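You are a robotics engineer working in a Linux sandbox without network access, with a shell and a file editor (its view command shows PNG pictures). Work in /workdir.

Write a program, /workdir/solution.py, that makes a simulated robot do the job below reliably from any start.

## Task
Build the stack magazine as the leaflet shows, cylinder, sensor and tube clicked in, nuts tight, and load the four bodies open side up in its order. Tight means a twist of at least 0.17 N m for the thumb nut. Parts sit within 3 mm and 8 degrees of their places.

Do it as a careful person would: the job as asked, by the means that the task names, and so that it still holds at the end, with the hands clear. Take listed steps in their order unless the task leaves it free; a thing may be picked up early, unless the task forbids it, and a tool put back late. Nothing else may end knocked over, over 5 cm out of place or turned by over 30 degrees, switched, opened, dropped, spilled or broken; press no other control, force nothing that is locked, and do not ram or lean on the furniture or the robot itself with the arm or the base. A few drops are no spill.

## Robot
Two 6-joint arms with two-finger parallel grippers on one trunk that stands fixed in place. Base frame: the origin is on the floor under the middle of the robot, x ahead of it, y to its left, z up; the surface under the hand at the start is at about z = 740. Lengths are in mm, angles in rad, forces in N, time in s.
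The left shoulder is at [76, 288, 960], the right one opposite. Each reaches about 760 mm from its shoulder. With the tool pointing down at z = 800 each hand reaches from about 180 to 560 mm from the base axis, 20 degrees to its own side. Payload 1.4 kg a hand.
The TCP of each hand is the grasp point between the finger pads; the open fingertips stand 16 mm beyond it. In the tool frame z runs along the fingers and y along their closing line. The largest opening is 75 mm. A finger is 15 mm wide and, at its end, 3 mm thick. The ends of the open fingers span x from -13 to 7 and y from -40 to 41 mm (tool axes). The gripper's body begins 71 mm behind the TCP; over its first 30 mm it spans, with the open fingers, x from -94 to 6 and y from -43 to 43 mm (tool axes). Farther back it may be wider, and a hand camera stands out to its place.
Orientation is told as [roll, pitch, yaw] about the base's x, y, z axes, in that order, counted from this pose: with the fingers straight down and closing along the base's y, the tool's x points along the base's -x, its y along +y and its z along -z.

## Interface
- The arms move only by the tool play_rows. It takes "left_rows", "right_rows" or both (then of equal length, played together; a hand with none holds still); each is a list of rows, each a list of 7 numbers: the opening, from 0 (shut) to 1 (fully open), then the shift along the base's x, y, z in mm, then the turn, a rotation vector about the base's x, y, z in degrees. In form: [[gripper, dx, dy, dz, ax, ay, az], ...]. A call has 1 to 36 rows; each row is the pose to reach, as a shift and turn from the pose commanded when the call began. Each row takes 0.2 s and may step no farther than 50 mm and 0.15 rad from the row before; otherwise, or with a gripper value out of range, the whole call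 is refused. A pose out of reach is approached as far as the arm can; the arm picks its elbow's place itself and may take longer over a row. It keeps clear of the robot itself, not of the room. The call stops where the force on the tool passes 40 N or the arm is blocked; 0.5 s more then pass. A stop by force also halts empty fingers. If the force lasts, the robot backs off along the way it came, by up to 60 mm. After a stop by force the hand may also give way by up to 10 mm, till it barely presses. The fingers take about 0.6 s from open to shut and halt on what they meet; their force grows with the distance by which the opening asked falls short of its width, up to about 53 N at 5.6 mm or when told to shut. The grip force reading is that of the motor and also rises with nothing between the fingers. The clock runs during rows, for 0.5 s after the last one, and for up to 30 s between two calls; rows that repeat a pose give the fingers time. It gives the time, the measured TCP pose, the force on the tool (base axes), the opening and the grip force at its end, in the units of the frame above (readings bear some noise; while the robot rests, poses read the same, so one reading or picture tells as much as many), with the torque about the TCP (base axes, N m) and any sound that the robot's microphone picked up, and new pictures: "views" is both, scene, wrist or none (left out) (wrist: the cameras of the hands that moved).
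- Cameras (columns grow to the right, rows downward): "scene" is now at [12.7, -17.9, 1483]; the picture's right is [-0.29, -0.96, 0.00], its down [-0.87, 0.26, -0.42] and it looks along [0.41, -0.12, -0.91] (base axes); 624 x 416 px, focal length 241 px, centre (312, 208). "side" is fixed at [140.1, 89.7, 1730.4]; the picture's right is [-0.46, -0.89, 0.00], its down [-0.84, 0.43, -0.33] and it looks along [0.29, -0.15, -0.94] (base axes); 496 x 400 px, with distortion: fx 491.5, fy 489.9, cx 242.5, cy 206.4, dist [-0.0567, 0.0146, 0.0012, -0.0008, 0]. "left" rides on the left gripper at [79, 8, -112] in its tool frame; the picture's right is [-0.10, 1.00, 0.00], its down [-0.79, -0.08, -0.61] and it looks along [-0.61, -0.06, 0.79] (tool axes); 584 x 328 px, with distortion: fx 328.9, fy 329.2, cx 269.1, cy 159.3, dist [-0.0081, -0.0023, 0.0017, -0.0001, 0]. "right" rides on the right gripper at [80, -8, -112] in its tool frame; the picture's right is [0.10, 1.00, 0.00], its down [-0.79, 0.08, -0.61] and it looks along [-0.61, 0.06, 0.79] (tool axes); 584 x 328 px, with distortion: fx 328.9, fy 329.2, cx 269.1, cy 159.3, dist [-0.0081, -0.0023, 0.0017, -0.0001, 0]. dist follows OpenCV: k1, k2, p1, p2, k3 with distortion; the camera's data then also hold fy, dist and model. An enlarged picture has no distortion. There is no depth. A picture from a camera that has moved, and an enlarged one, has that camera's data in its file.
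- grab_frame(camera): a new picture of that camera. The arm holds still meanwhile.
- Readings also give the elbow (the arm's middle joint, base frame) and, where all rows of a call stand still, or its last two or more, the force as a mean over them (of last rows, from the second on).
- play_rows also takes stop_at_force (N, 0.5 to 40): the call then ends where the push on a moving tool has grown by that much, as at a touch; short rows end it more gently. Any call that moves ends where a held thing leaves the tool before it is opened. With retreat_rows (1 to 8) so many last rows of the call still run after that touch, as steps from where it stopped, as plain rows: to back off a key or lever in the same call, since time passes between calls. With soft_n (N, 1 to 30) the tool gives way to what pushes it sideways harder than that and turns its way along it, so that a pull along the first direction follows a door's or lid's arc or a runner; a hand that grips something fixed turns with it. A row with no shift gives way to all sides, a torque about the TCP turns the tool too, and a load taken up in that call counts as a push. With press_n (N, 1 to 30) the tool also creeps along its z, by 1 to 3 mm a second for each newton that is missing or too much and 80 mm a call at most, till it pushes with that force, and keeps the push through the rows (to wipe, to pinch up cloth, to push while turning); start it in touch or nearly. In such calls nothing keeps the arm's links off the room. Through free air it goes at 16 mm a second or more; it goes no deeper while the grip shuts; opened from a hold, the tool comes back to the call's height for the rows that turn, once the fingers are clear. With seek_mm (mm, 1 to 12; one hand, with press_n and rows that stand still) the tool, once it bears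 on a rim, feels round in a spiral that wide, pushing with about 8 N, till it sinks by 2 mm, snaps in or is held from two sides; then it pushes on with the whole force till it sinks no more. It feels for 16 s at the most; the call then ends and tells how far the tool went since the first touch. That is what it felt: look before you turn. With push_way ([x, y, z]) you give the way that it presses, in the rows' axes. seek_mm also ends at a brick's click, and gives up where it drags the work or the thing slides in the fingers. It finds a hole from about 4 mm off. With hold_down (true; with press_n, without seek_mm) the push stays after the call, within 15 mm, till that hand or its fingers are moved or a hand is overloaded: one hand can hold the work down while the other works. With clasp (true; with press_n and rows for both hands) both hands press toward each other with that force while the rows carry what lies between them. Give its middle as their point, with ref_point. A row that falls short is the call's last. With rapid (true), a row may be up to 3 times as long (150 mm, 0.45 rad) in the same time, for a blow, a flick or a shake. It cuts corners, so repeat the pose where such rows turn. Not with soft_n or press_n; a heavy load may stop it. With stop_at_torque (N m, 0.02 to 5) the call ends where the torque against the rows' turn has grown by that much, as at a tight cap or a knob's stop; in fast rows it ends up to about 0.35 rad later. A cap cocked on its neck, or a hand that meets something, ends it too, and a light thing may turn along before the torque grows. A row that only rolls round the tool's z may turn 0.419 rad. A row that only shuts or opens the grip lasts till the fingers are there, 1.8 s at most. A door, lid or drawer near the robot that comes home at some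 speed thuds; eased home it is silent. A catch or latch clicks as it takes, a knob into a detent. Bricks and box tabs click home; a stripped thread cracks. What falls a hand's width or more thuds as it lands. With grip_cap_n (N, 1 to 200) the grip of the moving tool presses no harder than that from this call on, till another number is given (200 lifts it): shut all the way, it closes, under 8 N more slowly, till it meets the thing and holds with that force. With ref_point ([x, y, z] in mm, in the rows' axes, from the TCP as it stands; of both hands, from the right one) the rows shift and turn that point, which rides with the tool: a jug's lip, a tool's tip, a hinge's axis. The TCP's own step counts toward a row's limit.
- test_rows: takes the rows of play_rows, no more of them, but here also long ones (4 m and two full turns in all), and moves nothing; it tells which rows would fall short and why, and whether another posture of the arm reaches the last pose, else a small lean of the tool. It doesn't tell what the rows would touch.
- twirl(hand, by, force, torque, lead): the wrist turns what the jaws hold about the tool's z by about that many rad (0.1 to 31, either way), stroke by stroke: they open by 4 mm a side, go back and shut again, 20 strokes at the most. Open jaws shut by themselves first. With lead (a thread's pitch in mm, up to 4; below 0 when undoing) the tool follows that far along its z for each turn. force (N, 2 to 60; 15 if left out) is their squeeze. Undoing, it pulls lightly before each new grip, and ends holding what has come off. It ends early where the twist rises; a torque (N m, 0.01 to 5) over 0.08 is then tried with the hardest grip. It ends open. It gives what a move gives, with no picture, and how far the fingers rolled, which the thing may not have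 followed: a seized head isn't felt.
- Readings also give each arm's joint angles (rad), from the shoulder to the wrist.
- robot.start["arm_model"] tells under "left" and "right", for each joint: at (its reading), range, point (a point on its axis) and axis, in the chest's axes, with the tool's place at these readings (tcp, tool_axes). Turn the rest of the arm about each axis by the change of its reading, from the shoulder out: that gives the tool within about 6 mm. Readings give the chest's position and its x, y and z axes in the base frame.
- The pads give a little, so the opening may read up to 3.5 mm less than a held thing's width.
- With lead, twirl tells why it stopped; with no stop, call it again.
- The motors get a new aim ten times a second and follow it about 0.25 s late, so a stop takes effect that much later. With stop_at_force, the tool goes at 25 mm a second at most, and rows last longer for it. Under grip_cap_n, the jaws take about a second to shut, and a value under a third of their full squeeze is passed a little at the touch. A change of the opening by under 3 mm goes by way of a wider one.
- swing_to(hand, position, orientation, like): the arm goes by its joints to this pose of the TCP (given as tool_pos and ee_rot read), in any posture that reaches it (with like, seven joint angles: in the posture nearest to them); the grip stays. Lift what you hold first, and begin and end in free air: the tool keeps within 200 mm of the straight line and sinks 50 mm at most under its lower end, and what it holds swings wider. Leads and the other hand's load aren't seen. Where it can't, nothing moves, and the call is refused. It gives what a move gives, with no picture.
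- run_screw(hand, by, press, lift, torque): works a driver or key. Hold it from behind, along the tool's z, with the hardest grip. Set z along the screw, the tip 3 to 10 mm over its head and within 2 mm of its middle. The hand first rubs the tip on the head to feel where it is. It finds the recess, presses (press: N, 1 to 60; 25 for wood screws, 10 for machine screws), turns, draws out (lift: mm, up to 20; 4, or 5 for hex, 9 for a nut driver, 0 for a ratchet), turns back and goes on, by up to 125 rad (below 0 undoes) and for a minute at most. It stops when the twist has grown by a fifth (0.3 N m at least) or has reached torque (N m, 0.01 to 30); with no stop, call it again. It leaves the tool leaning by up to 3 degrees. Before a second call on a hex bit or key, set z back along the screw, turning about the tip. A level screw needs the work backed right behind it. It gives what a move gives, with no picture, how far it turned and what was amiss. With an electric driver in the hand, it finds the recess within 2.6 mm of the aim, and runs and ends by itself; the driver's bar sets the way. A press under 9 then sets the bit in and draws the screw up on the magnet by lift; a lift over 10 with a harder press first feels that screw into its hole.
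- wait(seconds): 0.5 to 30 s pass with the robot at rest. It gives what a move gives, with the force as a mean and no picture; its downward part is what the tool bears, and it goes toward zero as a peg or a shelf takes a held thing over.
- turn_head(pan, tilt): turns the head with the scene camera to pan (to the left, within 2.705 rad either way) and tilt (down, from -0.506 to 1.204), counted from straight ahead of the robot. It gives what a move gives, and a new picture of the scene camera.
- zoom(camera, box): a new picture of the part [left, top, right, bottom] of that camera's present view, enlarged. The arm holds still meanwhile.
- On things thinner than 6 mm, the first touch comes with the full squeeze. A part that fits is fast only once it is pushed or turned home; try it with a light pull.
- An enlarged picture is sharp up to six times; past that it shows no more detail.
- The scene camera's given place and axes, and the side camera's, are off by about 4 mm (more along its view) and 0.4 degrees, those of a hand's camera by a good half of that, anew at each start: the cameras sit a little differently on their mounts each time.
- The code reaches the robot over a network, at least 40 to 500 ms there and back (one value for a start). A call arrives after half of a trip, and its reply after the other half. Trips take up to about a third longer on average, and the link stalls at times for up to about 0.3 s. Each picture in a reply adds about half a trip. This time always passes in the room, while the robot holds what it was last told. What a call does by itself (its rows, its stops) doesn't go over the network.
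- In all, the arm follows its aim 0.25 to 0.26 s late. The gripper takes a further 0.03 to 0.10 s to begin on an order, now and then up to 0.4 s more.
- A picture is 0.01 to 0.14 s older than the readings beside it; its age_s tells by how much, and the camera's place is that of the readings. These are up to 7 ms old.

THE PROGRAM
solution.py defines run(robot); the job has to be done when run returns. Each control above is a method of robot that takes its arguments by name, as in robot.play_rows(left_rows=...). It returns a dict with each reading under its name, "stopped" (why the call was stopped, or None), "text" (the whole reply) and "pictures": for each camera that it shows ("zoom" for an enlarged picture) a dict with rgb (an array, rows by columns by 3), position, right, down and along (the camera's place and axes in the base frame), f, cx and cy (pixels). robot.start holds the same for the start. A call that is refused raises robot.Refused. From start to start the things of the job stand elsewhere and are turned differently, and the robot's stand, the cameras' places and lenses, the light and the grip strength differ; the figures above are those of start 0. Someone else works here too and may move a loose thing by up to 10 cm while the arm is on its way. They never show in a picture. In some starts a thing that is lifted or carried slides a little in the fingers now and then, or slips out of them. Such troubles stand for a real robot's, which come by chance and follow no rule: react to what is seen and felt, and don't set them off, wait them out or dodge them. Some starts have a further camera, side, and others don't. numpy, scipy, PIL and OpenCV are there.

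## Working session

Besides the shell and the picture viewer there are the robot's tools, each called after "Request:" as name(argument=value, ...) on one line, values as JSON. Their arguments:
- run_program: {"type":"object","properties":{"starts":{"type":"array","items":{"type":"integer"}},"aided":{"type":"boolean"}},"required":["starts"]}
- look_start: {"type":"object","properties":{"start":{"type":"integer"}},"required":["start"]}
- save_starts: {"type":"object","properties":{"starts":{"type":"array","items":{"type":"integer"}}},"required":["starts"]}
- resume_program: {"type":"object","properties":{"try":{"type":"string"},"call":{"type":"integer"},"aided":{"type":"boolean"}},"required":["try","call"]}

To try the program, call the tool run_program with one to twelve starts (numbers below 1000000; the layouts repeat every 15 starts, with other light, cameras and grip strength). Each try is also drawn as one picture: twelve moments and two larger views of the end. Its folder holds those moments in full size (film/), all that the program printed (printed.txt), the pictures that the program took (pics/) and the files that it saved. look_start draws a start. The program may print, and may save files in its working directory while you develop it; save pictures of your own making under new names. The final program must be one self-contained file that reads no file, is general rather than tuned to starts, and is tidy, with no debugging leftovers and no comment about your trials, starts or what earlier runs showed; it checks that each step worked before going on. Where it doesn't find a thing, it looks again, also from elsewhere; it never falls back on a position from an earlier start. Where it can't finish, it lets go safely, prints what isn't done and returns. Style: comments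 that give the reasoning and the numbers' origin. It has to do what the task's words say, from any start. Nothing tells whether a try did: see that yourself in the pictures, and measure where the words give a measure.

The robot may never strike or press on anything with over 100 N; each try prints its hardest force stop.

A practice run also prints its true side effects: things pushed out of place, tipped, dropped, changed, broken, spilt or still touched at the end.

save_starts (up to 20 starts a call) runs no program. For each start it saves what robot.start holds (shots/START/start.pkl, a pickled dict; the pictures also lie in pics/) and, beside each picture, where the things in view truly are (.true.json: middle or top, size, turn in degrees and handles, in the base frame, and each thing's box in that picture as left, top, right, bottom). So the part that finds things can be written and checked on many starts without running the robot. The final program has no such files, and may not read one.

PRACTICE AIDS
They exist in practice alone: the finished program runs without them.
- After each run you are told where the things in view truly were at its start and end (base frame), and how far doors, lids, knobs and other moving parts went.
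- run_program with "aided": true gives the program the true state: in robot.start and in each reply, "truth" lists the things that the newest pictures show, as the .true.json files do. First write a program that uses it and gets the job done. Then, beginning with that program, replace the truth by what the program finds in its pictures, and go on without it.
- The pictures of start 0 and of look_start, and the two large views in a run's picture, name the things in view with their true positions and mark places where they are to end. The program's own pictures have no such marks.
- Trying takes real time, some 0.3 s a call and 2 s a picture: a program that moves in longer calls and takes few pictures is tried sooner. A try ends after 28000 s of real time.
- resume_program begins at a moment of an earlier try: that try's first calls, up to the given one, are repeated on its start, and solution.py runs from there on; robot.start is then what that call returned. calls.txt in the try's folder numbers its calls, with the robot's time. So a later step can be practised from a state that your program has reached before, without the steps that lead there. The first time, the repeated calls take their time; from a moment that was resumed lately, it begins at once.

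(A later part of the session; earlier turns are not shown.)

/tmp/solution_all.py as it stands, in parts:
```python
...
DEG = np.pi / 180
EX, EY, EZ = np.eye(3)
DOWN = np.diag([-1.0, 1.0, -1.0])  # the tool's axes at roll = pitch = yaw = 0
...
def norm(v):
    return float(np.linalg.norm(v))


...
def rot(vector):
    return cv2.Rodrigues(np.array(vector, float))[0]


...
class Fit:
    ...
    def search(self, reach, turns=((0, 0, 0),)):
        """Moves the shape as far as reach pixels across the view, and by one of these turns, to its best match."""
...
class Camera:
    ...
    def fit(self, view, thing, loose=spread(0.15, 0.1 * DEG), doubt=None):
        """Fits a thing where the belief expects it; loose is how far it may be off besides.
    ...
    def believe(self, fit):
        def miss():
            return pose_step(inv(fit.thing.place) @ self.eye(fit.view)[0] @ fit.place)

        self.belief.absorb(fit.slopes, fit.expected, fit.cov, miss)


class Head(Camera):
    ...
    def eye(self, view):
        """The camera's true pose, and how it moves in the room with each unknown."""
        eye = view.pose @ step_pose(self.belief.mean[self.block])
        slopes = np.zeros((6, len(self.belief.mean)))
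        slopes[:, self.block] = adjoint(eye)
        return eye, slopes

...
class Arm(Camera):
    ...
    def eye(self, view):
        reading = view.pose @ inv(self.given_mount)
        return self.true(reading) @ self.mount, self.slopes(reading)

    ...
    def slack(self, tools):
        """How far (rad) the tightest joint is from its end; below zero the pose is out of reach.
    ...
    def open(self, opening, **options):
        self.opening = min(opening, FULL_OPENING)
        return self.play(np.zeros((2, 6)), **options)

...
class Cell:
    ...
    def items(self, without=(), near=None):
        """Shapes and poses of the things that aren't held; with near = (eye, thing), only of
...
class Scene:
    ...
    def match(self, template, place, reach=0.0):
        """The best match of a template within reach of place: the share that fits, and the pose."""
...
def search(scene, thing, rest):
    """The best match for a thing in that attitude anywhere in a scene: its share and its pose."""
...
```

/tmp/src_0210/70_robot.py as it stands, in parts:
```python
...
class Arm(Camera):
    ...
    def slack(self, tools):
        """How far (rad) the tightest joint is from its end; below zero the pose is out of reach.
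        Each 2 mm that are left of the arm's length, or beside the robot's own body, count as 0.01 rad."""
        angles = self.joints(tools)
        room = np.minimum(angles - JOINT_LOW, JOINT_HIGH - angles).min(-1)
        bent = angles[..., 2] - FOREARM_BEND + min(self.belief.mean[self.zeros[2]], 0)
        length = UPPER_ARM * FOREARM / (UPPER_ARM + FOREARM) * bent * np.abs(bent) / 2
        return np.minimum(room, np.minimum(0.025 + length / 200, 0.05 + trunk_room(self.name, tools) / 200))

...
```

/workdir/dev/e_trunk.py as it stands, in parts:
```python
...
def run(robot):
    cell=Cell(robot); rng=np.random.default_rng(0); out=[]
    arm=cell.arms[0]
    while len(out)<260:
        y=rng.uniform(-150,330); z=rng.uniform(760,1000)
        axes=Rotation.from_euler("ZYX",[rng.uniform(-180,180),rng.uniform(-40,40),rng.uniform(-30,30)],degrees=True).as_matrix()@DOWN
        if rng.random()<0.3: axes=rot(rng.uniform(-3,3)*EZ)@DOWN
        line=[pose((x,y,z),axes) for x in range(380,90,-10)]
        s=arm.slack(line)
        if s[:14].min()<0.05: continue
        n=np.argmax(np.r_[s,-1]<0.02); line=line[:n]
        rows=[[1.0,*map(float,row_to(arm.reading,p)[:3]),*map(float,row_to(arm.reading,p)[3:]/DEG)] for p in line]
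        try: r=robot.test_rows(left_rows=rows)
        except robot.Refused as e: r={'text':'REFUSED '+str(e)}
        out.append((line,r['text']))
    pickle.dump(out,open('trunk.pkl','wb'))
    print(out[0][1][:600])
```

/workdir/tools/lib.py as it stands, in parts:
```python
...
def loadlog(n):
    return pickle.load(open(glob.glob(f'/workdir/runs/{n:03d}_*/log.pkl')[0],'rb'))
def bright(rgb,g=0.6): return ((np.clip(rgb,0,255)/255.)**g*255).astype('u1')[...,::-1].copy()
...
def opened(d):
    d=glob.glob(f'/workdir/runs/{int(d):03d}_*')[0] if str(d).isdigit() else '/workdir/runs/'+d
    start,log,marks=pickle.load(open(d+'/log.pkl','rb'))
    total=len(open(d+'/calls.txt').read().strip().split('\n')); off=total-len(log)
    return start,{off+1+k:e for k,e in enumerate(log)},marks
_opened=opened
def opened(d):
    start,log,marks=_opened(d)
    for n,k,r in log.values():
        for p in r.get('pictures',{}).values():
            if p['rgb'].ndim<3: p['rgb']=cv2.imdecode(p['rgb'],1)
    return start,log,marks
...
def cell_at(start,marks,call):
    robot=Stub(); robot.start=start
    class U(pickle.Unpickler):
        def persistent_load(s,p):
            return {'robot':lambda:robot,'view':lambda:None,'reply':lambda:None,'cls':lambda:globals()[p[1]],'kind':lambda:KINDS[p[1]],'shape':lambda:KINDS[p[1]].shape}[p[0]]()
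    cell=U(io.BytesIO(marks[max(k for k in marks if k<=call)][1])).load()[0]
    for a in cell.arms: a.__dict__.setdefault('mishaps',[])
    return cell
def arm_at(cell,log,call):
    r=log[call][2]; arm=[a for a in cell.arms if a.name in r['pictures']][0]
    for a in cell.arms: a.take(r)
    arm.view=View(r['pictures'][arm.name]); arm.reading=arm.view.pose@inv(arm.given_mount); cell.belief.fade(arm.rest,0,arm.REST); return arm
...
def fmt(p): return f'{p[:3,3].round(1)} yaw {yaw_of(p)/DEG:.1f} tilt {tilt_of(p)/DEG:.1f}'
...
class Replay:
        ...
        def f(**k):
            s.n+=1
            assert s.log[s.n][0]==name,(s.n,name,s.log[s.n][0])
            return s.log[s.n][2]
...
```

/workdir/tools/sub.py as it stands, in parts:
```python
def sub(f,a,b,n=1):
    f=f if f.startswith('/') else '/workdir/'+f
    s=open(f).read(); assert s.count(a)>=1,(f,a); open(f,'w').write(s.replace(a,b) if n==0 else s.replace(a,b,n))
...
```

View /tmp/b.png

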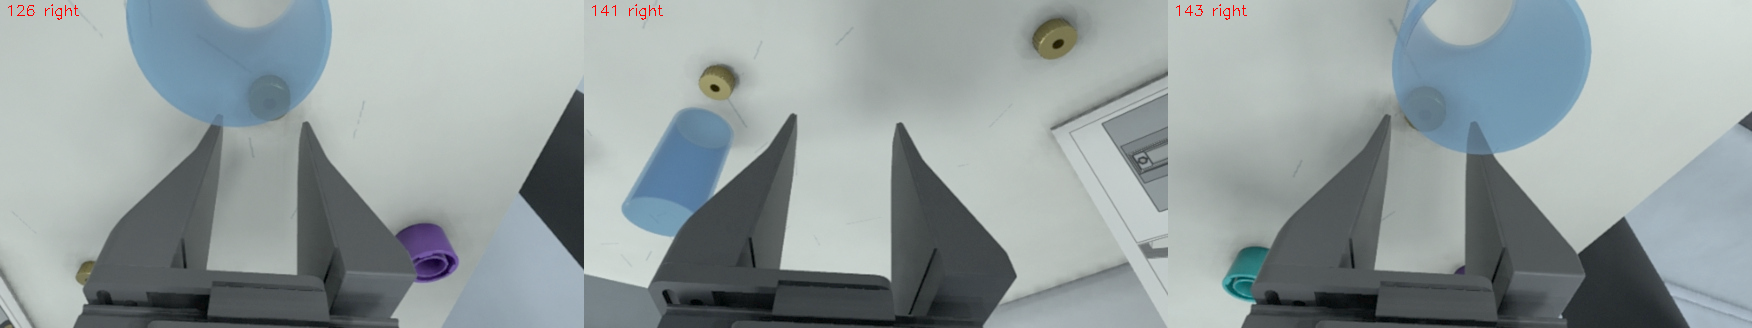

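View /tmp/a.png

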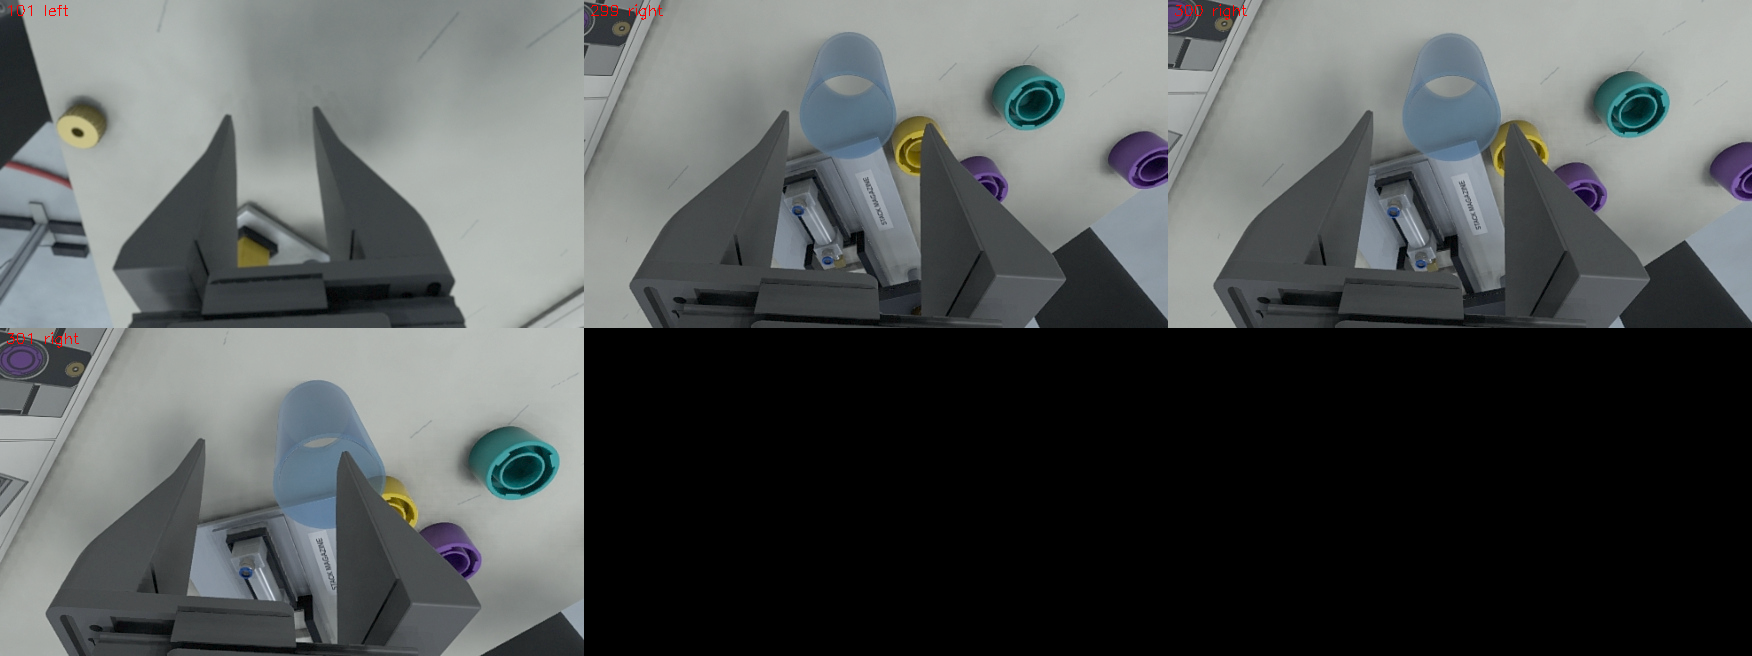

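```bash
cd /workdir; export OMP_NUM_THREADS=1; cat > /tmp/p93.py <<'E'
exec(open('/workdir/tools/lib.py').read())
start,log,marks=opened('052_start93')
for c in range(298,303):
    n,k,r=log[c]
    print(c,n,{x:v for x,v in k.items() if 'rows' not in x},r['right_tool_pos'],r['right_ee_rot'],r['right_joint angles'],r['right_wrist_force'],r['stopped'])
    rows=np.array(k.get('right_rows',[]));print(rows[[0,1,2,3,-1]] if len(rows)>4 else rows)
cell=cell_at(start,marks,296)
tube=[t for t in cell.things if t.name=='tube'][0]; print(fmt(tube.place))
for c in (299,300,301):
    arm=arm_at(cell,log,c); f=arm.fit(arm.view,tube); print(c,f.support,fmt(arm.tool),fmt(arm.eye(arm.view)[0]@f.place),fmt(tube.place)); 
    if f.support>.4: arm.believe(f)
    print('   ',fmt(arm.tool),fmt(tube.place), arm.slack(arm.tool))
E
python3 /tmp/p93.py; cat src/80_plan.py | sed -n 1,135p
```

```text
298 play_rows {} [572.3, -154.9, 874.5] [-0.086, 0.075, 1.993] [0.38, 1.108, 0.0, 0.574, 1.372, 1.642, -1.618] [-7.9, -2.7, -0.4] None
[[   0.83    4.34   -1.19    0.94   -0.11    0.05    1.85]
 [   0.83   13.18   -3.41    2.71   -0.34    0.15    5.55]
 [   0.83   26.96   -6.16    4.94   -0.69    0.31   11.1 ]
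 [   0.83   41.4    -8.01    6.58   -1.04    0.46   16.65]
 [   0.83  347.93  268.64 -102.22  -11.61    3.91  149.65]]
299 play_rows {'views': 'wrist'} [571.2, -140.1, 859.2] [-0.066, 0.08, 2.07] [0.408, 1.141, 0.0, 0.571, 1.356, 1.644, -1.669] [6.1, 2.8, -0.3] None
[[  0.83   0.99  14.85  -6.25  -0.33   0.01   3.69]
 [  0.83   1.34  17.68 -13.52  -0.39   0.02   4.38]
 [  0.83   1.34  17.68 -13.52  -0.39   0.02   4.38]]
300 play_rows {'views': 'wrist'} [580.1, -134.5, 856.8] [-0.089, 0.087, 2.082] [0.412, 1.189, 0.0, 0.492, 1.363, 1.649, -1.679] [1.3, 0.8, 0.3] None
[[ 0.83  4.54  2.75 -0.11 -0.16  0.03  0.49]
 [ 0.83  3.75  5.63  4.13 -0.13  0.01  0.5 ]
 [ 0.83  0.85  4.31  3.32 -0.15  0.07  0.5 ]
 [ 0.83  1.28  1.46  2.96 -0.17  0.07  0.49]
 [ 0.83  3.19  2.83 -5.41 -0.16  0.06  0.49]]
301 play_rows {'views': 'wrist'} [593.8, -129.5, 825.0] [-0.112, 0.115, 2.081] [0.417, 1.276, 0.0, 0.452, 1.292, 1.674, -1.676] [2.5, 2.1, 11.3] stopped in row 4 (right hand): the force on the tool passed its limit at 40 N (the readings are from after the stop); the commanded pose is now the measured one
[[ 0.83 -2.45 -3.13  2.41 -0.54  1.49 -0.29]
 [ 0.83 -3.2  -0.24  6.58 -0.51  1.48 -0.29]
 [ 0.83 -6.12 -1.57  5.66 -0.54  1.55 -0.29]
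 [ 0.83 -5.7  -4.42  5.26 -0.56  1.55 -0.29]
 [ 0.83 -3.79 -3.05 -3.1  -0.56  1.54 -0.29]]
302 play_rows {} [593.9, -132.5, 823.6] [-0.105, 0.136, 2.08] [0.419, 1.267, 0.0, 0.478, 1.278, 1.696, -1.677] [-6.5, -2.5, 2.1] None
[[0.94 0.   0.   0.   0.   0.   0.  ]
 [0.94 0.   0.   0.   0.   0.   0.  ]]
[ 569.8 -147.4  740. ] yaw -1.0 tilt 0.0
299 0.9520525796788794 [ 567.8 -148.   850.6] yaw 112.6 tilt 175.1 [ 570.2 -145.6  736.9] yaw -0.9 tilt 0.4 [ 569.8 -147.4  740. ] yaw -1.0 tilt 0.0
    [ 568.1 -148.8  853.6] yaw 121.1 tilt 175.1 [ 571.1 -146.   740. ] yaw -0.9 tilt 0.0 0.06352084461143512
300 0.9775697871997093 [ 577.2 -143.4  850.6] yaw 148.3 tilt 174.5 [ 573.  -146.5  739.8] yaw -0.8 tilt 0.2 [ 571.1 -146.   740. ] yaw -0.9 tilt 0.0
    [ 575.6 -143.   850.8] yaw 152.2 tilt 174.5 [ 571.7 -145.9  740. ] yaw -0.8 tilt 0.0 0.05227878670806295
301 0.2716644940645069 [ 589.7 -138.7  818.1] yaw 161.2 tilt 172.6 [ 570.9 -149.1  739.9] yaw -0.7 tilt 0.1 [ 571.7 -145.9  740. ] yaw -0.8 tilt 0.0
    [ 589.7 -138.7  818.1] yaw 161.2 tilt 172.6 [ 571.7 -145.9  740. ] yaw -0.8 tilt 0.0 0.04099181203728823


# ---------------------------------------------------------------------------
# Planning: which hand takes a part, how, and by way of which spot on the table.
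# ---------------------------------------------------------------------------

PAD = np.array([-1.0, 0.0, 10.0])  # the point of the pads that takes hold, 6 mm from their end
ROOM_TO_TAKE, ROOM_TO_LEAVE = 14.0, 8.0  # how much wider than the part the fingers stand
LEAST_SLACK, SEAT_SLACK = 0.05, 0.08  # rad; lining up at a seat takes more
STOP_COST = 3.0  # setting a part down on the way counts as much as leaning by 40 degrees twice


class Grips:
    """Ways to hold a part: the tool's poses in the part's frame, each with a width and a cost.

    The hand may lean about its closing line, which is what gives it the reach for far things, and
    take hold a little higher to clear what is beneath. up and after are the upward direction in the
    part's frame where it is taken and where it is left; there the hand leans by lean at most.
    """

    def __init__(self, holds, up=EZ, after=EZ, lean=55 * DEG, rises=(0, 1.5, 3, 4.5)):
        tools, widths, costs = [], [], []
        rises = [(rise, 0) for rise in rises] if up @ after > 0.9 else list(itertools.product((0, 2, 4), repeat=2))
        for (point, axis, width, cost), way, angle in itertools.product(holds, (1, -1), range(-55, 56, 5)):
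            y = way * axis
            z = rot(angle * DEG * y) @ -up
            if after @ z > -np.cos(lean + DEG) or max(abs(up @ y), abs(after @ y)) > 0.01:
                continue
            axes = np.c_[np.cross(y, z), y, z]
            for rise in rises:
                tools.append(pose(point + np.c_[up, after] @ rise - axes @ PAD, axes))
                widths.append(width)
                costs.append(cost + sum(rise) / 10)
        self.tools, self.widths, self.costs = np.reshape(tools, (-1, 4, 4)), np.array(widths), np.array(costs)

    def rate(self, arm, places, relief=None, seat=None):
        """The cost of each grip at each of the part's places, on the table or in a seat's turns:
        infinite if out of reach or blocked."""
        hover, room, least = (seat.depth + 15, ROOM_TO_LEAVE, SEAT_SLACK) if seat else (35, ROOM_TO_TAKE, LEAST_SLACK)
        tools = np.asarray(places)[..., None, :, :] @ self.tools
        slack = np.minimum(arm.slack(tools), arm.slack(pose(hover * EZ) @ tools) + 0.02)
        lean = np.arccos(np.clip(-tools[..., 2, 2], -1, 1))
        costs = np.where(slack > least, (lean / (35 * DEG)) ** 2 + 0.06 / np.maximum(slack, 0.01), np.inf)
        costs += arm.dislike(tools) + (seat.costs[:, None] if seat else 0)
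        for width in set(self.widths) if relief else ():
            chosen = np.isfinite(costs) & (self.widths == width)
            if chosen.any():
                clear = relief.clearance(tools[chosen], cached_points(min(width + room, FULL_OPENING))) >= 0
                costs[chosen] += np.where(clear, 0, np.inf)
        return costs


class Move:
    """One hand takes a thing with the tool at hold (in the thing's frame) and leaves it at goal."""

    def __init__(self, arm, thing, hold, width, goal, cost):
        self.arm, self.thing, self.hold, self.width, self.goal, self.cost = arm, thing, hold, width, goal, cost
        self.path = [thing.place, goal]


def cheapest(moves):
    return min(filter(None, moves), key=lambda move: move.cost, default=None)


def alike(thing):
    """The poses that a thing may be said to have, all with the same side up."""
    places = thing.place @ thing.kind.spins
    return places[np.linalg.norm(places[:, 2, :3] - places[0, 2, :3], axis=1) < 0.1]


def plan_move(cell, thing, there, seat=None):
    """The best move of a thing to one of the poses there, in that seat or on the table; or None."""
    here = alike(thing)
    grips = Grips(seat.holds, lean=seat.lean) if seat else Grips(thing.kind.holds, here[0, 2, :3], there[0, 2, :3])
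    reliefs = cell.relief(), cell.relief(without=thing)
    best = None
    for arm in cell.arms if len(grips.tools) else ():
        take = grips.rate(arm, here, reliefs[0])
        if np.isinf(take).all():
            continue
        leave = grips.rate(arm, there, reliefs[1], seat)
        costs = take.min(0) + leave.min(0) + grips.costs
        k = costs.argmin()
        if costs[k] < (best.cost if best else np.inf):
            spin = inv(thing.place) @ here[take[:, k].argmin()]
            best = Move(arm, thing, spin @ grips.tools[k], grips.widths[k],
                        there[leave[:, k].argmin()] @ inv(spin), costs[k])
    return best


def free_places(cell, thing, lane=None, rest=pose()):
    """Poses on the table in that attitude, by spot and turn, and how much room each leaves round the thing."""
    spots = itertools.product(np.arange(cell.table_front + 25, 570, 25), np.arange(-420, cell.wall - 100, 30))
    places = np.array([flat_pose(x, y, TABLE_Z, 0) for x, y in spots])[:, None] @ KINDS["nut"].spins @ rest
    rim = apply(places, [*thing.shape.corners[::3], thing.shape.middle])
    ground = Shape(1000)
    if lane is not None:
        ground.prism(lane, TABLE_Z, TABLE_Z + 1, "table")
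    room = Relief(cell.items([thing]) + cell.fixtures + [(ground, pose())]).distance(rim).min(-1)
    room[rim[..., 0].min(-1) < cell.table_front + 15] = 0
    return places[room.max(1) > 20], room[room.max(1) > 20]


def plan_turn(cell, thing):
    """A move that tips a tumbled thing a quarter turn toward upright, or else takes it to where that can be done.

    Near the table the hand can lean by only about 40 degrees each way, so the thing may have to
    tip through the last 20 degrees by itself.
    """
    def places_for(axes):  # at some 16 of the roomier spots, well in from the table's edge
        places, room = free_places(cell, thing, rest=thing.kind.resting(axes))
        room = np.minimum(room.min(1), places[:, 0, 0, 3] - cell.table_front)
        places = places[room >= np.median(room)]
        return places[::len(places) // 16 + 1].reshape(-1, 4, 4)

    axes, bare, relief = thing.place[:3, :3], Relief([]), cell.relief(thing)
    stops = places_for(axes)
    costs = np.full(len(stops), np.inf)
    for short, axis in itertools.product(range(0, 21, 5), (EX, -EX, EY, -EY)):
        tipped = axes @ rot((90 - short) * DEG * axis)
        grips = Grips(thing.kind.holds, axes[2], tipped[2])
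        if len(grips.tools) and tipped[2, 2] > axes[2, 2] + 0.5:
            goals = places_for(tipped)
            move = plan_move(cell, thing, goals)
            if move:
                return move
            clear = bare.clearance(goals[0] @ grips.tools, cached_points(FULL_OPENING)) >= 0
            for arm in cell.arms if clear.any() else ():
                costs = np.minimum(costs, grips.rate(arm, stops, relief)[:, clear].min(1) + short / 10)
    move = np.isfinite(costs).any() and plan_move(cell, thing, stops[costs < costs.min() + 1.5])
    if not move:
        raise Trouble(f"no hand can turn the {thing.name} over")
    return move
```

```bash
cd /workdir; export OMP_NUM_THREADS=1; cat > /tmp/p93.py <<'E'
exec(open('/workdir/tools/lib.py').read())
rows=[]
for d in sorted(glob.glob('/workdir/runs/039_start*')+glob.glob('/workdir/runs/045_start*')+glob.glob('/workdir/runs/052_start*')):
    if not os.path.exists(d+'/log.pkl'): continue
    start,log,marks=_opened(d.split('/')[-1]); prev=None
    for c,(n,k,r) in log.items():
        if n=='play_rows':
            h='left' if 'left_rows' in k else 'right'
            if r['stopped'] and ('force' in r['stopped'] or 'push' in r['stopped']):
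                print(d[-11:],c,h,len(k[h+'_rows']),r['stopped'][:70],prev[h+'_joint angles'][3],r[h+'_joint angles'][3],np.round(np.subtract(r[h+'_tool_pos'],prev[h+'_tool_pos'])),np.round(k[h+'_rows'][-1][1:4]))
            elif 'press_n' not in k: rows.append((r[h+'_joint angles'][3],norm(r[h+'_wrist_force']),len(k[h+'_rows'])==15))
            prev=r
rows=np.array(rows)
for a,b in ((0,.35),(.35,.42),(.42,.47),(.47,.52),(.52,.6),(.6,.7),(.7,.9),(.9,3)):
    m=(rows[:,0]>=a)&(rows[:,0]<b)
    if m.any(): print(a,b,m.sum(),int(rows[m,2].sum()),np.percentile(rows[m,1],[50,90,100]))
E
python3 /tmp/p93.py
```

```text
045_start80 72 left 7 stopped in row 5 (left hand): the force on the tool passed its limit a 0.539 0.438 [ 12.  -2. -10.] [  9.  -1. -36.]
045_start80 89 left 6 stopped in row 5 (left hand): the force on the tool passed its limit a 0.452 0.417 [  7.  -2. -17.] [  9.  -0. -27.]
052_start93 301 right 15 stopped in row 4 (right hand): the force on the tool passed its limit  0.492 0.452 [ 14.   5. -32.] [-4. -3. -3.]
0 0.35 2 1 [1.36 1.47 1.5 ]
0.35 0.42 1 1 [3.68 3.68 3.68]
0.42 0.47 10 3 [4.67 6.82 6.9 ]
0.47 0.52 13 4 [5.29 7.21 7.52]
0.52 0.6 51 8 [ 5.12  7.68 10.51]
0.6 0.7 144 49 [ 4.91  8.67 11.88]
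0.7 0.9 702 191 [ 3.36  6.4  11.64]
0.9 3 11601 1496 [ 2.32  5.08 16.45]
```

```bash
cd /workdir; sed -n 60,130p src/60_world.py; sed -n 135,284p src/80_plan.py
```

```text
    def lay(self, place, shift, turn):
        """Notes a new place on the table, good to that shift and turn."""
        self.host = self.seat = None
        self.lost = False
        self.rest = pose((0, 0, place[2, 3]), place[:3, :3])
        self.belief.fade(self.block, 0, (shift, shift, turn))
        self.belief.mean[self.block[:2]] = place[:2, 3]

    def doubt(self, shift, turn):
        self.belief.fade((self.host or self).block, 1, (shift, shift, turn))

    @property
    def place(self):
        if self.host:
            return self.host.place @ self.seat
        x, y, yaw = self.belief.mean[self.block]
        return flat_pose(x, y, 0, yaw) @ self.rest

    @property
    def corners(self):
        return apply(self.place, self.shape.corners)

    def slopes(self):
        """How the thing moves in the room with each of the belief's unknowns."""
        if self.host:
            return self.host.slopes()
        out = np.zeros((6, len(self.belief.mean)))
        out[:, self.block] = adjoint(pose((*self.belief.mean[self.block[:2]], 0)))[:, [0, 1, 5]]
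        return out


class Relief:
    """A map, in mm squares, of how high things stand. What is free in it can be reached from above."""

    ORIGIN, SIZE = np.array([150, -600]), (800, 1150)
    # Room to spare (beside, beneath) for the fingertips, the fingers' roots and the rest of the hand.
    MARGINS = ((2, 1.5), (6, 4), (14, 8))

    def __init__(self, items, least=0):
        self.top = np.full(self.SIZE, TABLE_Z, np.float32)
        hulls = [apply(place, solid.corners) for shape, place in items for solid in shape.solids]
        for corners in sorted(hulls, key=lambda corners: corners[:, 2].max()):
            cells = np.rint(outline_of(corners) - self.ORIGIN).astype(np.int32)
            cv2.fillConvexPoly(self.top, cells[:, ::-1].copy(), float(corners[:, 2].max()))
        np.maximum(self.top, TABLE_Z + least, out=self.top)

    def layers(self):
        discs = (cv2.getStructuringElement(cv2.MORPH_ELLIPSE, (2 * side + 1,) * 2) for side, _ in self.MARGINS)
        return [cv2.dilate(self.top, disc) + beneath for disc, (_, beneath) in zip(discs, self.MARGINS)]

    def distances(self):
        return cv2.distanceTransform(np.uint8(self.top <= TABLE_Z), cv2.DIST_L2, 5)

    def look_up(self, layer, points):
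        cells = np.clip(np.rint(points[..., :2] - self.ORIGIN).astype(int), 0, np.subtract(self.SIZE, 1))
        return layer[cells[..., 0], cells[..., 1]]

    def distance(self, points):
        """How far each point lies beside the nearest thing."""
        return self.look_up(self.distances, points)

    def clearance(self, tools, groups):
        """How far the tool could sink from each pose; groups has its points for each margin."""
        room = []
        for layer, points in zip(self.layers, groups):
            if len(points):
                points = apply(tools, points)
                room.append((points[..., 2] - self.look_up(layer, points)).min(-1))
        return np.min(room, 0)

def plan_stop(cell, thing, goal, seat, lane=None):
    """The best move of a thing to a free spot, from where it is to go on to goal; or None."""
    places, room = free_places(cell, thing, lane)
    here = alike(thing)
    first, second = Grips(thing.kind.holds, rises=(1.5, 4.5)), Grips(seat.holds, lean=seat.lean, rises=(0,))
    legs, relief = np.full((2, *room.shape), np.inf), cell.relief()
    for arm in cell.arms:
        take = first.rate(arm, here, relief).min(0) + first.costs
        leave = second.rate(arm, goal @ seat.spins, seat=seat).min(0) + second.costs
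        for leg, grips, end in zip(legs, (first, second), (take, leave)):
            if np.isfinite(end).any():
                np.minimum(leg, (grips.rate(arm, places) + end).min(-1), out=leg)
    # Turns that leave the thing the same needn't be the same for both legs.
    legs = legs.reshape(2, len(places), len(thing.kind.spins), -1).min(2)
    places, room = places[:, :legs.shape[2]], room[:, :legs.shape[2]]
    # Where one stop won't do, the thing comes nearer to the ground that both hands share.
    nearer = 4 * STOP_COST + np.linalg.norm(places[..., :2, 3] - (cell.table_front, 0), axis=-1) / 50
    costs = legs[0] + np.minimum(legs[1], nearer) + np.where(room > 20, (35 / np.maximum(room, 1)) ** 2, np.inf)
    for k in np.argsort(costs, axis=None)[:12]:
        move = np.isfinite(costs.flat[k]) and plan_move(cell, thing, places.reshape(-1, 4, 4)[k] @ thing.kind.spins)
        if move:
            move.cost = costs.flat[k] + STOP_COST
            return move
    return None


def lane_of(move):
    """The outline of the ground that a thing and the hand's low parts sweep along a move's path."""
    hand = apply(move.hold, np.vstack(cached_points(move.width + ROOM_TO_TAKE)))
    points = apply(move.path, np.r_[move.thing.shape.corners, hand]).reshape(-1, 3)
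    return outline_of(points[points[:, 2] < TABLE_Z + 65])


def in_lane(cell, move):
    """The parts that are in the way of that move, the nearest to the robot first."""
    lane, now = lane_of(move), outline_of(move.thing.corners)
    things = [t for t in cell.loose() if t is not move.thing
              and beside(lane, t.corners) < min(18, beside(now, t.corners) - 1)]
    return sorted(things, key=lambda t: t.place[0, 3])


def plan_aside(cell, move, base_place):
    """A move of one of the parts that are in another move's way."""
    for thing in in_lane(cell, move):
        seat = next(seat for seat in cell.seats if seat.name == thing.name and not seat.part)
        aside = plan_stop(cell, thing, base_place @ seat.pose, seat, lane_of(move))
        if aside:
            return aside
    raise Trouble(f"no hand can get at the {move.thing.name}")


def plan_step(cell, seat):
    """The next move toward filling a seat, and whether it ends there."""
    goal, things = cell.base.place @ seat.pose, cell.loose(seat.name)
    direct = cheapest(plan_move(cell, thing, goal @ seat.spins, seat) for thing in things)
    if direct and direct.cost < STOP_COST + 1.5:
        return direct, True
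    move = cheapest([direct] + [plan_stop(cell, thing, goal, seat) for thing in things])
    if move:
        return move, move is direct
    # Neighbours are in the way of the grip that would be the best without them.
    wishes = []
    for thing, arm in itertools.product(things, cell.arms):
        here, grips = alike(thing), Grips(thing.kind.holds)
        relief = Relief([(t.shape, t.place) for t in cell.things if t is thing or t not in cell.loose()] + cell.fixtures)
        costs = grips.rate(arm, here, relief) + grips.costs
        wishes += [Move(arm, thing, inv(thing.place) @ here[j] @ grips.tools[k], grips.widths[k], thing.place, costs[j, k])
                   for j, k in np.argwhere(np.isfinite(costs))]
    if not wishes:
        raise Trouble(f"the {seat.name} is out of reach")
    return plan_aside(cell, cheapest(wishes), cell.base.place), False


def nut_slack(cell, places):
    """How well the studs can be reached from straight above, with the base at each of these places."""
    rolls = KINDS["nut"].spins @ pose(axes=DOWN)
    slack = [[arm.slack(places[:, None] @ pose((*stud, STUD_TOP + 20)) @ rolls) for arm in cell.arms] for stud in STUDS]
    return np.sort(slack)[..., -10].max(1).min(0)  # over more than half a turn of the hand


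def towed(place, post, way):
    """The base's pose after one post has been pulled by way; it swings in behind like a trailer.

    Its friction against turning acts as if it stood on a ring of 50 mm radius.
    """
    lever = place[:3, :3] @ (*post, 0)
    angle = wrap(np.arctan2(lever[1], lever[0]) - np.arctan2(way[1], way[0]))
    left = 2 * np.arctan(np.tan(angle / 2) * np.exp(-norm(way) * norm(post) / (50 ** 2 + norm(post) ** 2)))
    return shifted(place, lever + way) @ flat_pose(0, 0, 0, left - angle) @ pose((-post[0], -post[1], 0))


def efforts_at(cell, places):
    """What each part costs with the base at each of these places: as it lies now, and set aside."""
    efforts = {}
    for seat in (seat for seat in cell.seats if not seat.part):
        grips = Grips(seat.holds, lean=seat.lean, rises=(0,))
        goals = (places @ seat.pose)[:, None] @ seat.spins
        leave = np.array([grips.rate(arm, goals, seat=seat).min(1) + grips.costs for arm in cell.arms])
        for thing in [t for t in cell.loose(seat.name) if t not in efforts][:1]:
            take = np.array([grips.rate(arm, alike(thing)).min(0) for arm in cell.arms])
            stop = leave.min((0, 2)) + STOP_COST + 1
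            efforts[thing] = np.minimum((take[:, None] + leave).min((0, 2)), stop), stop
    return efforts


def drags_by(cell, post, holds):
    """The drags by these holds at a post that leave the base well placed, each with the effort of
    the whole job; and the move that leaves it where it is, if that will do."""
    base = cell.base
    ways = np.array([(0, 0, 0), *itertools.product(range(-260, 121, 12), range(-300, 301, 15), [0])], float)
    ways = ways[ways @ base.place[:3, :3] @ (*post, 0) >= 0]  # a trailer can't be pushed
    places = np.array([towed(base.place, post, way) for way in ways])
    corners, fixtures = apply(places, base.shape.corners), Relief(cell.fixtures)
    # Less is asked of the place where it stands than of one to aim at, as a drag ends a little off.
    # It may even stand out over the table's edge, but for its middle and the spots still to be pressed.
    spare = np.where(ways.any(1), 1, 0)
    good = corners[..., 0].min(1) > cell.table_front
    spots = [(0, 0, 0)] + [seat.pose[:3, 3] for seat in cell.seats if not seat.done]
    good[0] = apply(base.place, spots)[:, 0].min() > cell.table_front + 15
    good &= fixtures.distance(corners).min(1) > 40 + 22 * spare
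    if not all(seat.done for seat in cell.seats if seat.name == "nut"):
        good &= nut_slack(cell, places) > SEAT_SLACK + 0.01 + 0.04 * spare
    ways, places = ways[good], places[good]
    efforts = efforts_at(cell, places)
    if good[0]:
        yield Move(None, base, None, 0, base.place, sum(e[0][0] for e in efforts.values()) - 2)
    grips = Grips(holds, rises=(0,))
    relief = Relief([(t.shape, t.place) for t in cell.things if t not in cell.loose()] + cell.fixtures)
    for arm in cell.arms:
        costs = grips.rate(arm, base.place, relief) + grips.rate(arm, places)
        for k in np.flatnonzero(np.isfinite(costs.min(1)) & ways.any(1)):
            grip = costs[k].argmin()
            move = Move(arm, base, grips.tools[grip], grips.widths[grip], places[k], costs[k, grip])
            count = int(norm(ways[k]) / 20) + 1
            move.path = [towed(base.place, post, ways[k] * step / count) for step in range(count + 1)]
            aside = in_lane(cell, move)
            move.cost += norm(ways[k]) / 100 + sum(e[t in aside][k] for t, e in efforts.items())
            room = fixtures.distance(apply(move.path, base.shape.corners)).min(1)
            if room.min() > min(35, room[0] - 3):  # its far corner swings out toward the leaflet
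                yield move


def plan_drag(cell):
    """The drag that brings the base to where the job takes the least effort; None if it had best stay."""
    handles = [(post, [hold for hold in cell.base.kind.holds if hold[0][:2] == post]) for post in STUDS]
    if any(seat.part for seat in cell.seats if seat.name == "bridge"):  # it covers the posts, and doesn't swing
        handles = [((0, 0), [((-45, y, 46), EX, 56, 0) for y in (-38, 0, 38)])]
    move = cheapest(move for post, holds in handles for move in drags_by(cell, post, holds))
    return move if move and move.arm and move.cost < np.inf else None
```

```bash
cd /workdir; export OMP_NUM_THREADS=1; cat > /tmp/e.py <<'E'
exec(open('/workdir/tools/sub.py').read())
sub('src/70_robot.py','0.025 + length / 200','0.01 + length / 200')
sub('src/70_robot.py','''        Each 2 mm that are left of the arm's length, or beside the robot's own body, count as 0.01 rad."""''',
'''        Each 2 mm that are left of the arm's length, or beside the robot's own body, count as 0.01 rad.
        The last 6 mm of the length are best left alone: there the joints' friction reads as up to 40 N."""''')
E
python3 /tmp/e.py; sed -n 101,197p src/30_parts.py; for r in runs/045_start* runs/052_start*; do echo $r; grep -A9 "===== purple body" $r/trace.txt | grep -v "search\|fit scene" | awk '/=====/{print} /^\[[0-9]+ [0-9]+s\] +at /{print}' | sed 's/  */ /g' | cut -c1-120| head -0; done >/dev/null; tools/tr.sh 052_start83 368 381 150; cat dev/trace.py | sed -n 1,200p | grep -n "drop_in\|miss_of" 
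```

```text
def body_shape(colour):
    s = Shape(1.5)
    s.rod((0, 0, 0.2), 24.7, 19.7, colour)
    s.bore((0, 0, 4), 20.9, 17.04, "hole")
    s.rod((0, 0, 4), 20.7, 12.21, colour)
    s.bore((0, 0, 4), 20.7, 10.69, "hole")
    return s


class Kind:
    """A kind of part: its shape, how many turns about its upright leave it the same, and its holds.

    A hold is the point to put the pads on, the line along which they close, the width there and
    a cost. Holds that cost 1 or more serve only to move the part about on the table.
    """

    def __init__(self, shape, symmetry, *holds, tumbles=(EY, 2 * EY)):
        self.shape, self.holds = shape, holds
        self.spins = np.array([flat_pose(0, 0, 0, 2 * np.pi * k / symmetry) for k in range(symmetry)])
        self.height = shape.corners[:, 2].max()
        self.radius = np.linalg.norm(shape.corners[:, :2], axis=1).max()
        # The attitudes in which it can lie, upright first.
        self.rests = [pose()] + [self.resting(rot(np.multiply(turn, np.pi / 2))) for turn in tumbles]

    def resting(self, axes):
        """Its pose with these axes, on the ground and with its middle over the origin."""
        corners = self.shape.corners @ axes.T
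        if axes[2, 2] > 0.999:
            return pose(axes=axes)
        return pose(-np.r_[corners.mean(0)[:2], corners[:, 2].min()], axes)

    def landing(self, place):
        """The pose in which it comes to rest on the ground when it is let go at place, a little tipped."""
        place = max(place @ self.spins, key=lambda place: np.abs(place[2, [0, 2]]).max())
        face = np.abs(place[2, :3]).argmax()
        normal = place[:3, face] * np.sign(place[2, face])
        axis = np.cross(normal, EZ)
        rest = self.resting(rot(axis / np.sinc(np.arcsin(norm(axis)) / np.pi)) @ place[:3, :3])
        return shifted(rest, (apply(place, self.shape.corners) - apply(rest, self.shape.corners)).mean(0) * [1, 1, 0])


ROUND = 18  # round parts are planned for in steps of 20 degrees
BODY_COLOURS = ("purple", "yellow", "teal")
KINDS = {
    # The posts under the studs are the base's only handles that a hand can lean away from.
    "base": Kind(base_shape(), 1, *(((*stud, 24), axis, 16, 0) for stud in STUDS for axis in spokes(EZ, 24)[:12]),
                 tumbles=()),
    # In the channel there is room for the fingers only on the pusher's high block.
    "pusher": Kind(pusher_shape(), 1, ((-10.4, 0, 20.5), EX, 33, 0), ((0, 0, 8), EX, 54, 1.2),
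                   ((-5, 0, 9), EY, 40, 1), tumbles=(EX, -EX, -EY, 2 * EX)),
    "cylinder": Kind(cylinder_shape(), 1, ((40.4, 0, 16), EY, 22, 0), ((-17.4, 0, 16), EY, 22, 0.3),
                     ((11.5, 0, 9), EY, 18, 1), ((-17.5, 0, 28), EX, 9, 4), ((40.5, 0, 28), EX, 9, 4),
                     tumbles=(EX, -EX)),
    "sensor": Kind(sensor_shape(), 1, ((0, 0, 21), EX, 24, 0), ((0, 0, 21), EY, 16, 0.2),
                   tumbles=(EX, -EX, EY, -EY, 2 * EY)),
    "bridge": Kind(bridge_shape(), 2, ((0, 0, 8), EX, 56, 0), tumbles=(2 * EX,)),
    "nut": Kind(nut_shape(), ROUND, ((0, 0, 8), EY, 22, 0), ((0, 0, 4), EY, 22, 1), tumbles=(EY,)),
    "tube": Kind(tube_shape(), ROUND, ((0, 0, 40), EY, 48, 0), tumbles=(EY,)),
    # The fingers don't fit into the tube, so they leave a body's lower half free.
    **{colour + " body": Kind(body_shape(colour), ROUND, ((0, 0, 20), EY, 40, 0), ((0, 0, 10), EY, 40, 1))
       for colour in BODY_COLOURS},
}


class Seat:
    """Where a part belongs in the base's frame.

    It meets its guides depth mm higher up, and goes in if it lies within play mm there. The hand
    may lean by so many degrees while it brings it.
    """

    def __init__(self, name, position, depth, play, lean):
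        self.name, self.pose, self.depth, self.play, self.lean = name, pose(position), depth, play, lean * DEG
        self.holds = [hold for hold in KINDS[name].holds if hold[3] < 1]
        self.spins = KINDS[name].spins  # the turns in which the part may come, and what each costs
        self.costs = np.zeros(len(self.spins))
        self.clicks = name in ("cylinder", "sensor", "tube")
        self.part = None  # the thing that has been brought here
        self.done = False


def seats_for(colours):
    """The leaflet's steps 2 to 11, with bodies of these colours.

    A nut's seat is where its thread begins, a body's is where the hand lets it fall.
    """
    seats = [Seat("pusher", (2.5, 0, 12.5), 25, 0.8, 35), Seat("cylinder", (64.4, 0, 18.45), 6.3, 0.6, 25),
             Seat("sensor", (-98.1, 46, 8.2), 7.5, 0.6, 25), Seat("bridge", (-45, 0, 38), 25, 0.5, 30),
             *(Seat("nut", (*stud, 58), 5, 0.5, 0) for stud in STUDS), Seat("tube", (-45, 0, 42.3), 9.6, 0.6, 25),
             *(Seat(colour + " body", (-45, 0, 116.3), 10, 0.8, 35) for colour in colours)]
    # A body may tip toward one finger as they part. The first one, which has to pass between the
    # channel's walls, may only tip along the channel, or its edge can catch on one of them. The
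    # next ones had better tip across it, so as not to knock the first one along.
    along = np.abs(seats[7].spins[:, 0, 1])
    seats[7].costs = np.where(along > 0.85, 0, np.inf)
    seats[8].costs = seats[9].costs = 1.5 * along ** 2
    return seats
370 1240s] lined in 3 [-0.1 -0.5 0.3] [-0. 0. 0.]
371 1244s] at [0. 0.5 0.8] [-0. 0.1 0. ] F [-0.5, 0.5, 0.9]
376 1256s] body 0.88 [-44.71 -0.55 33.73] base [428. -19.9 740. ] yaw -52.7 tilt 0.0 
378 1262s] body 0.89 [-44.86 -0.63 33.74] base [428. -19.9 740. ] yaw -52.6 tilt 0.0 
380 1268s] body 0.88 [-44.75 -0.43 33.82] base [428. -19.9 740. ] yaw -52.6 tilt 0.0 
380 1268s] !!!!! TROUBLE the purple body hasn't dropped to its place < run run work new confirm_top
18:_wrap('miss_of',after=lambda h,s,arm,place:say('    at',_now(arm,place),'F',arm.reply[arm.name+'_wrist_force']))
```

```bash
cd /workdir; export OMP_NUM_THREADS=1; cat > /tmp/j.py <<'E'
exec(open('/workdir/tools/lib.py').read())
import re
for d in sorted(glob.glob('/workdir/runs/045_start*')+glob.glob('/workdir/runs/052_start*')):
    if not os.path.exists(d+'/log.pkl'): continue
    start,log,marks=_opened(d.split('/')[-1]); L=open(d+'/trace.txt').read().split('\n')
    drops=[c for c,(n,k,r) in log.items() if n=='play_rows' and [x[0] for x in k.get('left_rows',k.get('right_rows'))]==[0]*5+[1]*2]
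    P=[(int(m.group(1)),l) for l in L if (m:=re.match(r'\[(\d+) ',l))]
    first=True
    for c in drops:
        at=[l for n,l in P if n<c and ' at ' in l][-1]; plan=[l for n,l in P if n<c and '=====' in l][-1]
        held=[l for n,l in P if n<c and 'held ' in l][-1]
        b=[l for n,l in P if n>c and ' body 0' in l or n>c and ' body 1' in l]
        if not b: continue
        v=np.array(re.search(r'\[ *(-[\d.]+) +(-?[\d.]+) +(-?[\d.]+) *\] base',b[0]).groups(),float); yaw=float(re.search(r'yaw (-?[\d.]+)',b[0]).group(1))
        if first:
            k,r=log[c][1:]; h='left' if 'left_rows' in k else 'right'
            R=rot(-yaw*DEG*EZ)@Rotation.from_euler('xyz',r[h+'_ee_rot']).as_matrix()@DOWN
            print(d[-11:],c,h[0],'JAM' if 25<v[2]<45 else '   ',v,'ty',R[:,1].round(2),'tx',R[:,0].round(2),re.sub(' +',' ',at.split(' at ')[1].split('F')[0]),re.sub(' +',' ',held.split('sup')[1]))
            first=25<v[2]<45
E
python3 /tmp/j.py
```

```text
045_start70 329 r     [-56.12   0.    12.51] ty [-0.97 -0.25 -0.01] tx [ 0.24 -0.91 -0.33] [ 0.5 -0.2 -0. ] [-0.2 -0.1 -0.1]   0.80 [-0.2 0. -0.2] [-0. -0.3 -0. ] w 38.6
045_start71 368 l     [-46.22   0.44  12.48] ty [ 0.99  0.17 -0.02] tx [-0.17  0.97 -0.19] [0.6 0. 1. ] [ 0. -0. -0.3]   0.84 [-0.6 0.1 -0.2] [-0.1 -0.8 0. ] w 38.5
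045_start72 297 r     [-45.76  -0.07  12.49] ty [-0.99  0.14  0.03] tx [-0.14 -0.98 -0.14] [0.2 0.1 1.2] [ 0.4 -0.1 0. ]   0.83 [-0.1 -0. 0.1] [ 0. -0.3 -0. ] w 38.6
045_start73 374 r     [-45.61   0.06  12.49] ty [ 0.84 -0.55 -0.01] tx [0.55 0.83 0.13] [ 0.2 -0.3 0.7] [-0.1 -0.2 -0. ]   0.82 [ 0.1 -0.1 0.2] [-0. -0. 0.] w 38.7
045_start74 337 r     [-45.52   0.2   12.51] ty [-0.97  0.23  0.07] tx [-0.23 -0.97 -0.04] [ 0.7 -0.1 1. ] [ 0. -0.1 -0.1]   0.80 [ 0. -0. -0.] [-0.1 -0.3 0. ] w 38.4
045_start75 376 l     [-45.01  -0.63  12.48] ty [-0.86 -0.51 -0.02] tx [ 0.51 -0.86  0.04] [ 0.1 -0.1 1.4] [-0.2 -0. -0.2]   0.79 [0.3 0.1 0.3] [-0.1 -0.3 -0. ] w 38.8
045_start76 303 r     [-45.97  -0.24  12.49] ty [ 0.87 -0.5   0.02] tx [0.49 0.86 0.13] [-1.3 0.4 -1.7] [-0. -0.3 -0. ]   0.77 [ 0.1 -0. -0.1] [ 0. -0.4 0. ] w 38.5
045_start77 305 r     [-45.13  -0.65  12.52] ty [ 0.84 -0.55  0.06] tx [0.54 0.84 0.02] [ 0.1 -0.1 0.4] [ 0.1 0.1 -0. ]   0.73 [-0.4 -0.1 -0.7] [0.1 0.5 0. ] w 38.8
045_start78 315 r     [-45.72   0.11  12.51] ty [-0.98 -0.19 -0.  ] tx [ 0.18 -0.93 -0.31] [-0.2 0.5 0. ] [ 0. -0.1 -0.1]   0.87 [-0.8 0. -0.2] [-0.1 -0.8 0. ] w 38.7
045_start79 335 l     [-44.23   0.04  12.52] ty [-0.88  0.47 -0.04] tx [-0.42 -0.81 -0.41] [-0.6 0.3 -0.8] [ 0.2 -0.1 -0. ]   0.94 [ 0.3 0. -0.2] [ 0. -0.5 -0. ] w 38.8
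045_start80 396 r     [-43.51  -0.31  12.51] ty [-0.99 -0.12  0.  ] tx [ 0.12 -0.95 -0.27] [0.4 0.3 2.2] [0.2 0.2 0. ]   0.94 [-1.2 0.1 -0.9] [ 0.3 -0.3 -0.1] w 39.1
052_start82 320 r     [-43.24  -0.64  12.84] ty [-0.79  0.61 -0.01] tx [-0.61 -0.79 -0.08] [ 1.1 -0.2 0.3] [ 0.1 -0.2 0. ]   0.92 [-0.1 0. 0.4] [-0.1 0. 0. ] w 38.8
052_start83 372 r JAM [-44.71  -0.55  33.73] ty [-1.   -0.1   0.02] tx [ 0.09 -0.98 -0.17] [0. 0.5 0.8] [-0. 0.1 0. ]   0.86 [-0.7 0. -0.4] [ 0.1 -0.8 -0. ] w 38.9
052_start83 454 l JAM [-45.16  -0.61  38.6 ] ty [-0.89 -0.45  0.  ] tx [ 0.45 -0.89  0.04] [-0.5 -0.1 0.5] [-0.3 -0.1 0.2]   0.85 [ 0.4 0. -0.1] [ 0. -0.5 0. ] w 38.4
052_start83 539 l JAM [-44.68  -0.39  37.24] ty [0.99 0.12 0.  ] tx [-0.12  0.99 -0.02] [-0.6 -0.1 -1. ] [-0.1 0. -0.2]   0.88 [0.1 0.1 0. ] [-0. -0.3 -0. ] w 38.9
052_start83 635 l JAM [-45.07  -0.82  38.01] ty [-0.97  0.23 -0.02] tx [-0.23 -0.97 -0.06] [-0.7 0.4 -0.7] [ 0. -0.3 0.1]   0.83 [0.2 0. 0.1] [-0. -0.7 0. ] w 38.7
052_start83 735 l     [-43.89   0.51  11.83] ty [-0.83  0.55 -0.02] tx [-0.54 -0.83 -0.15] [-0.3 -0.1 -0.1] [ 0.2 0.1 -0.1]   0.89 [-0.1 0. 0. ] [-0.1 -0.3 0. ] w 39.0
052_start85 328 r     [-44.74   0.64  12.43] ty [-0.97 -0.25 -0.01] tx [ 0.24 -0.92 -0.31] [ 0.2 -0.2 1.2] [-0.3 -0. -0.1]   0.82 [ 0.3 -0. 0.2] [ 0.2 -0.4 -0. ] w 39.1
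052_start86 387 l     [-45.44   1.03  11.1 ] ty [ 0.87 -0.49 -0.06] tx [0.49 0.87 0.04] [-0.4 -0.2 0.1] [-0.2 -0. -0. ]   0.83 [-0. -0.1 0.3] [ 0.1 -0.5 0. ] w 38.4
052_start87 350 r JAM [-45.09  -0.66  37.21] ty [-0.99  0.14  0.02] tx [-0.14 -0.98 -0.13] [ 0.6 -0.1 -0.8] [-0.1 -0.2 0. ]   0.85 [0. 0. 0.] [ 0.1 -0.3 -0. ] w 38.8
052_start87 444 l     [-44.5    0.67  13.12] ty [ 0.98 -0.21 -0.  ] tx [0.21 0.97 0.1 ] [ 0.3 0.1 -0. ] [ 0.2 -0.2 -0.1]   0.86 [-0.4 0. 0.4] [ 0. 0.1 -0. ] w 38.8
052_start88 363 r     [-43.95  -0.72  15.92] ty [-0.84  0.55  0.  ] tx [-0.55 -0.84 -0.04] [-0.4 -0.3 -0.3] [-0. -0. -0.1]   0.85 [0.1 0. 0.1] [-0.2 -0.1 -0. ] w 38.4
052_start89 332 r JAM [-45.02   0.47  37.18] ty [-0.97  0.24  0.06] tx [-0.24 -0.97 -0.04] [-0.8 0.3 -0.2] [-0. -0.3 0.1]   0.90 [ 0.4 0. -0. ] [ 0. -0.1 -0. ] w 38.6
052_start89 432 r JAM [-45.95   0.37  38.3 ] ty [ 0.83 -0.55 -0.07] tx [0.55 0.83 0.04] [ 0. -0.4 0.5] [-0.1 0. -0. ]   0.81 [-0.1 0. -0.5] [-0.1 -0.2 -0. ] w 38.8
052_start89 515 r     [-45.81   0.51  14.69] ty [ 0.89  0.45 -0.  ] tx [-0.45  0.89 -0.01] [ 0.1 0.1 -0.5] [-0.2 -0.2 0.1]   0.83 [-0.1 -0. -0.1] [ 0. -0.6 -0. ] w 38.8
052_start90 338 l JAM [-44.85  -0.78  34.64] ty [-0.86 -0.51 -0.01] tx [ 0.51 -0.86  0.05] [ 0.3 0.2 -0.2] [-0.1 -0.2 -0.4]   0.79 [0. 0.1 0. ] [-0.1 -0.1 -0. ] w 38.9
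052_start90 426 l     [-45.44   0.2   14.76] ty [0.86 0.52 0.  ] tx [-0.52  0.86 -0.04] [-0.1 -0.2 0.6] [ 0. -0.3 0.1]   0.85 [ 0.1 0.1 -0.1] [-0. -0.4 0. ] w 38.7
052_start91 300 r     [-43.35  -0.7   14.13] ty [ 0.87 -0.5   0.01] tx [0.49 0.86 0.11] [ 0.5 -0.2 1. ] [-0.1 -0.1 -0.1]   0.78 [ 0.3 -0. 0.5] [-0. 0.5 -0. ] w 38.6
052_start93 344 r     [-44.7    0.37  14.18] ty [-0.99  0.15  0.01] tx [-0.15 -0.93 -0.33] [ 0.1 0. -0.4] [-0.1 -0.2 -0.1]   0.94 [0.1 0. 0.1] [-0.3 -0.3 0.1] w 38.9
```

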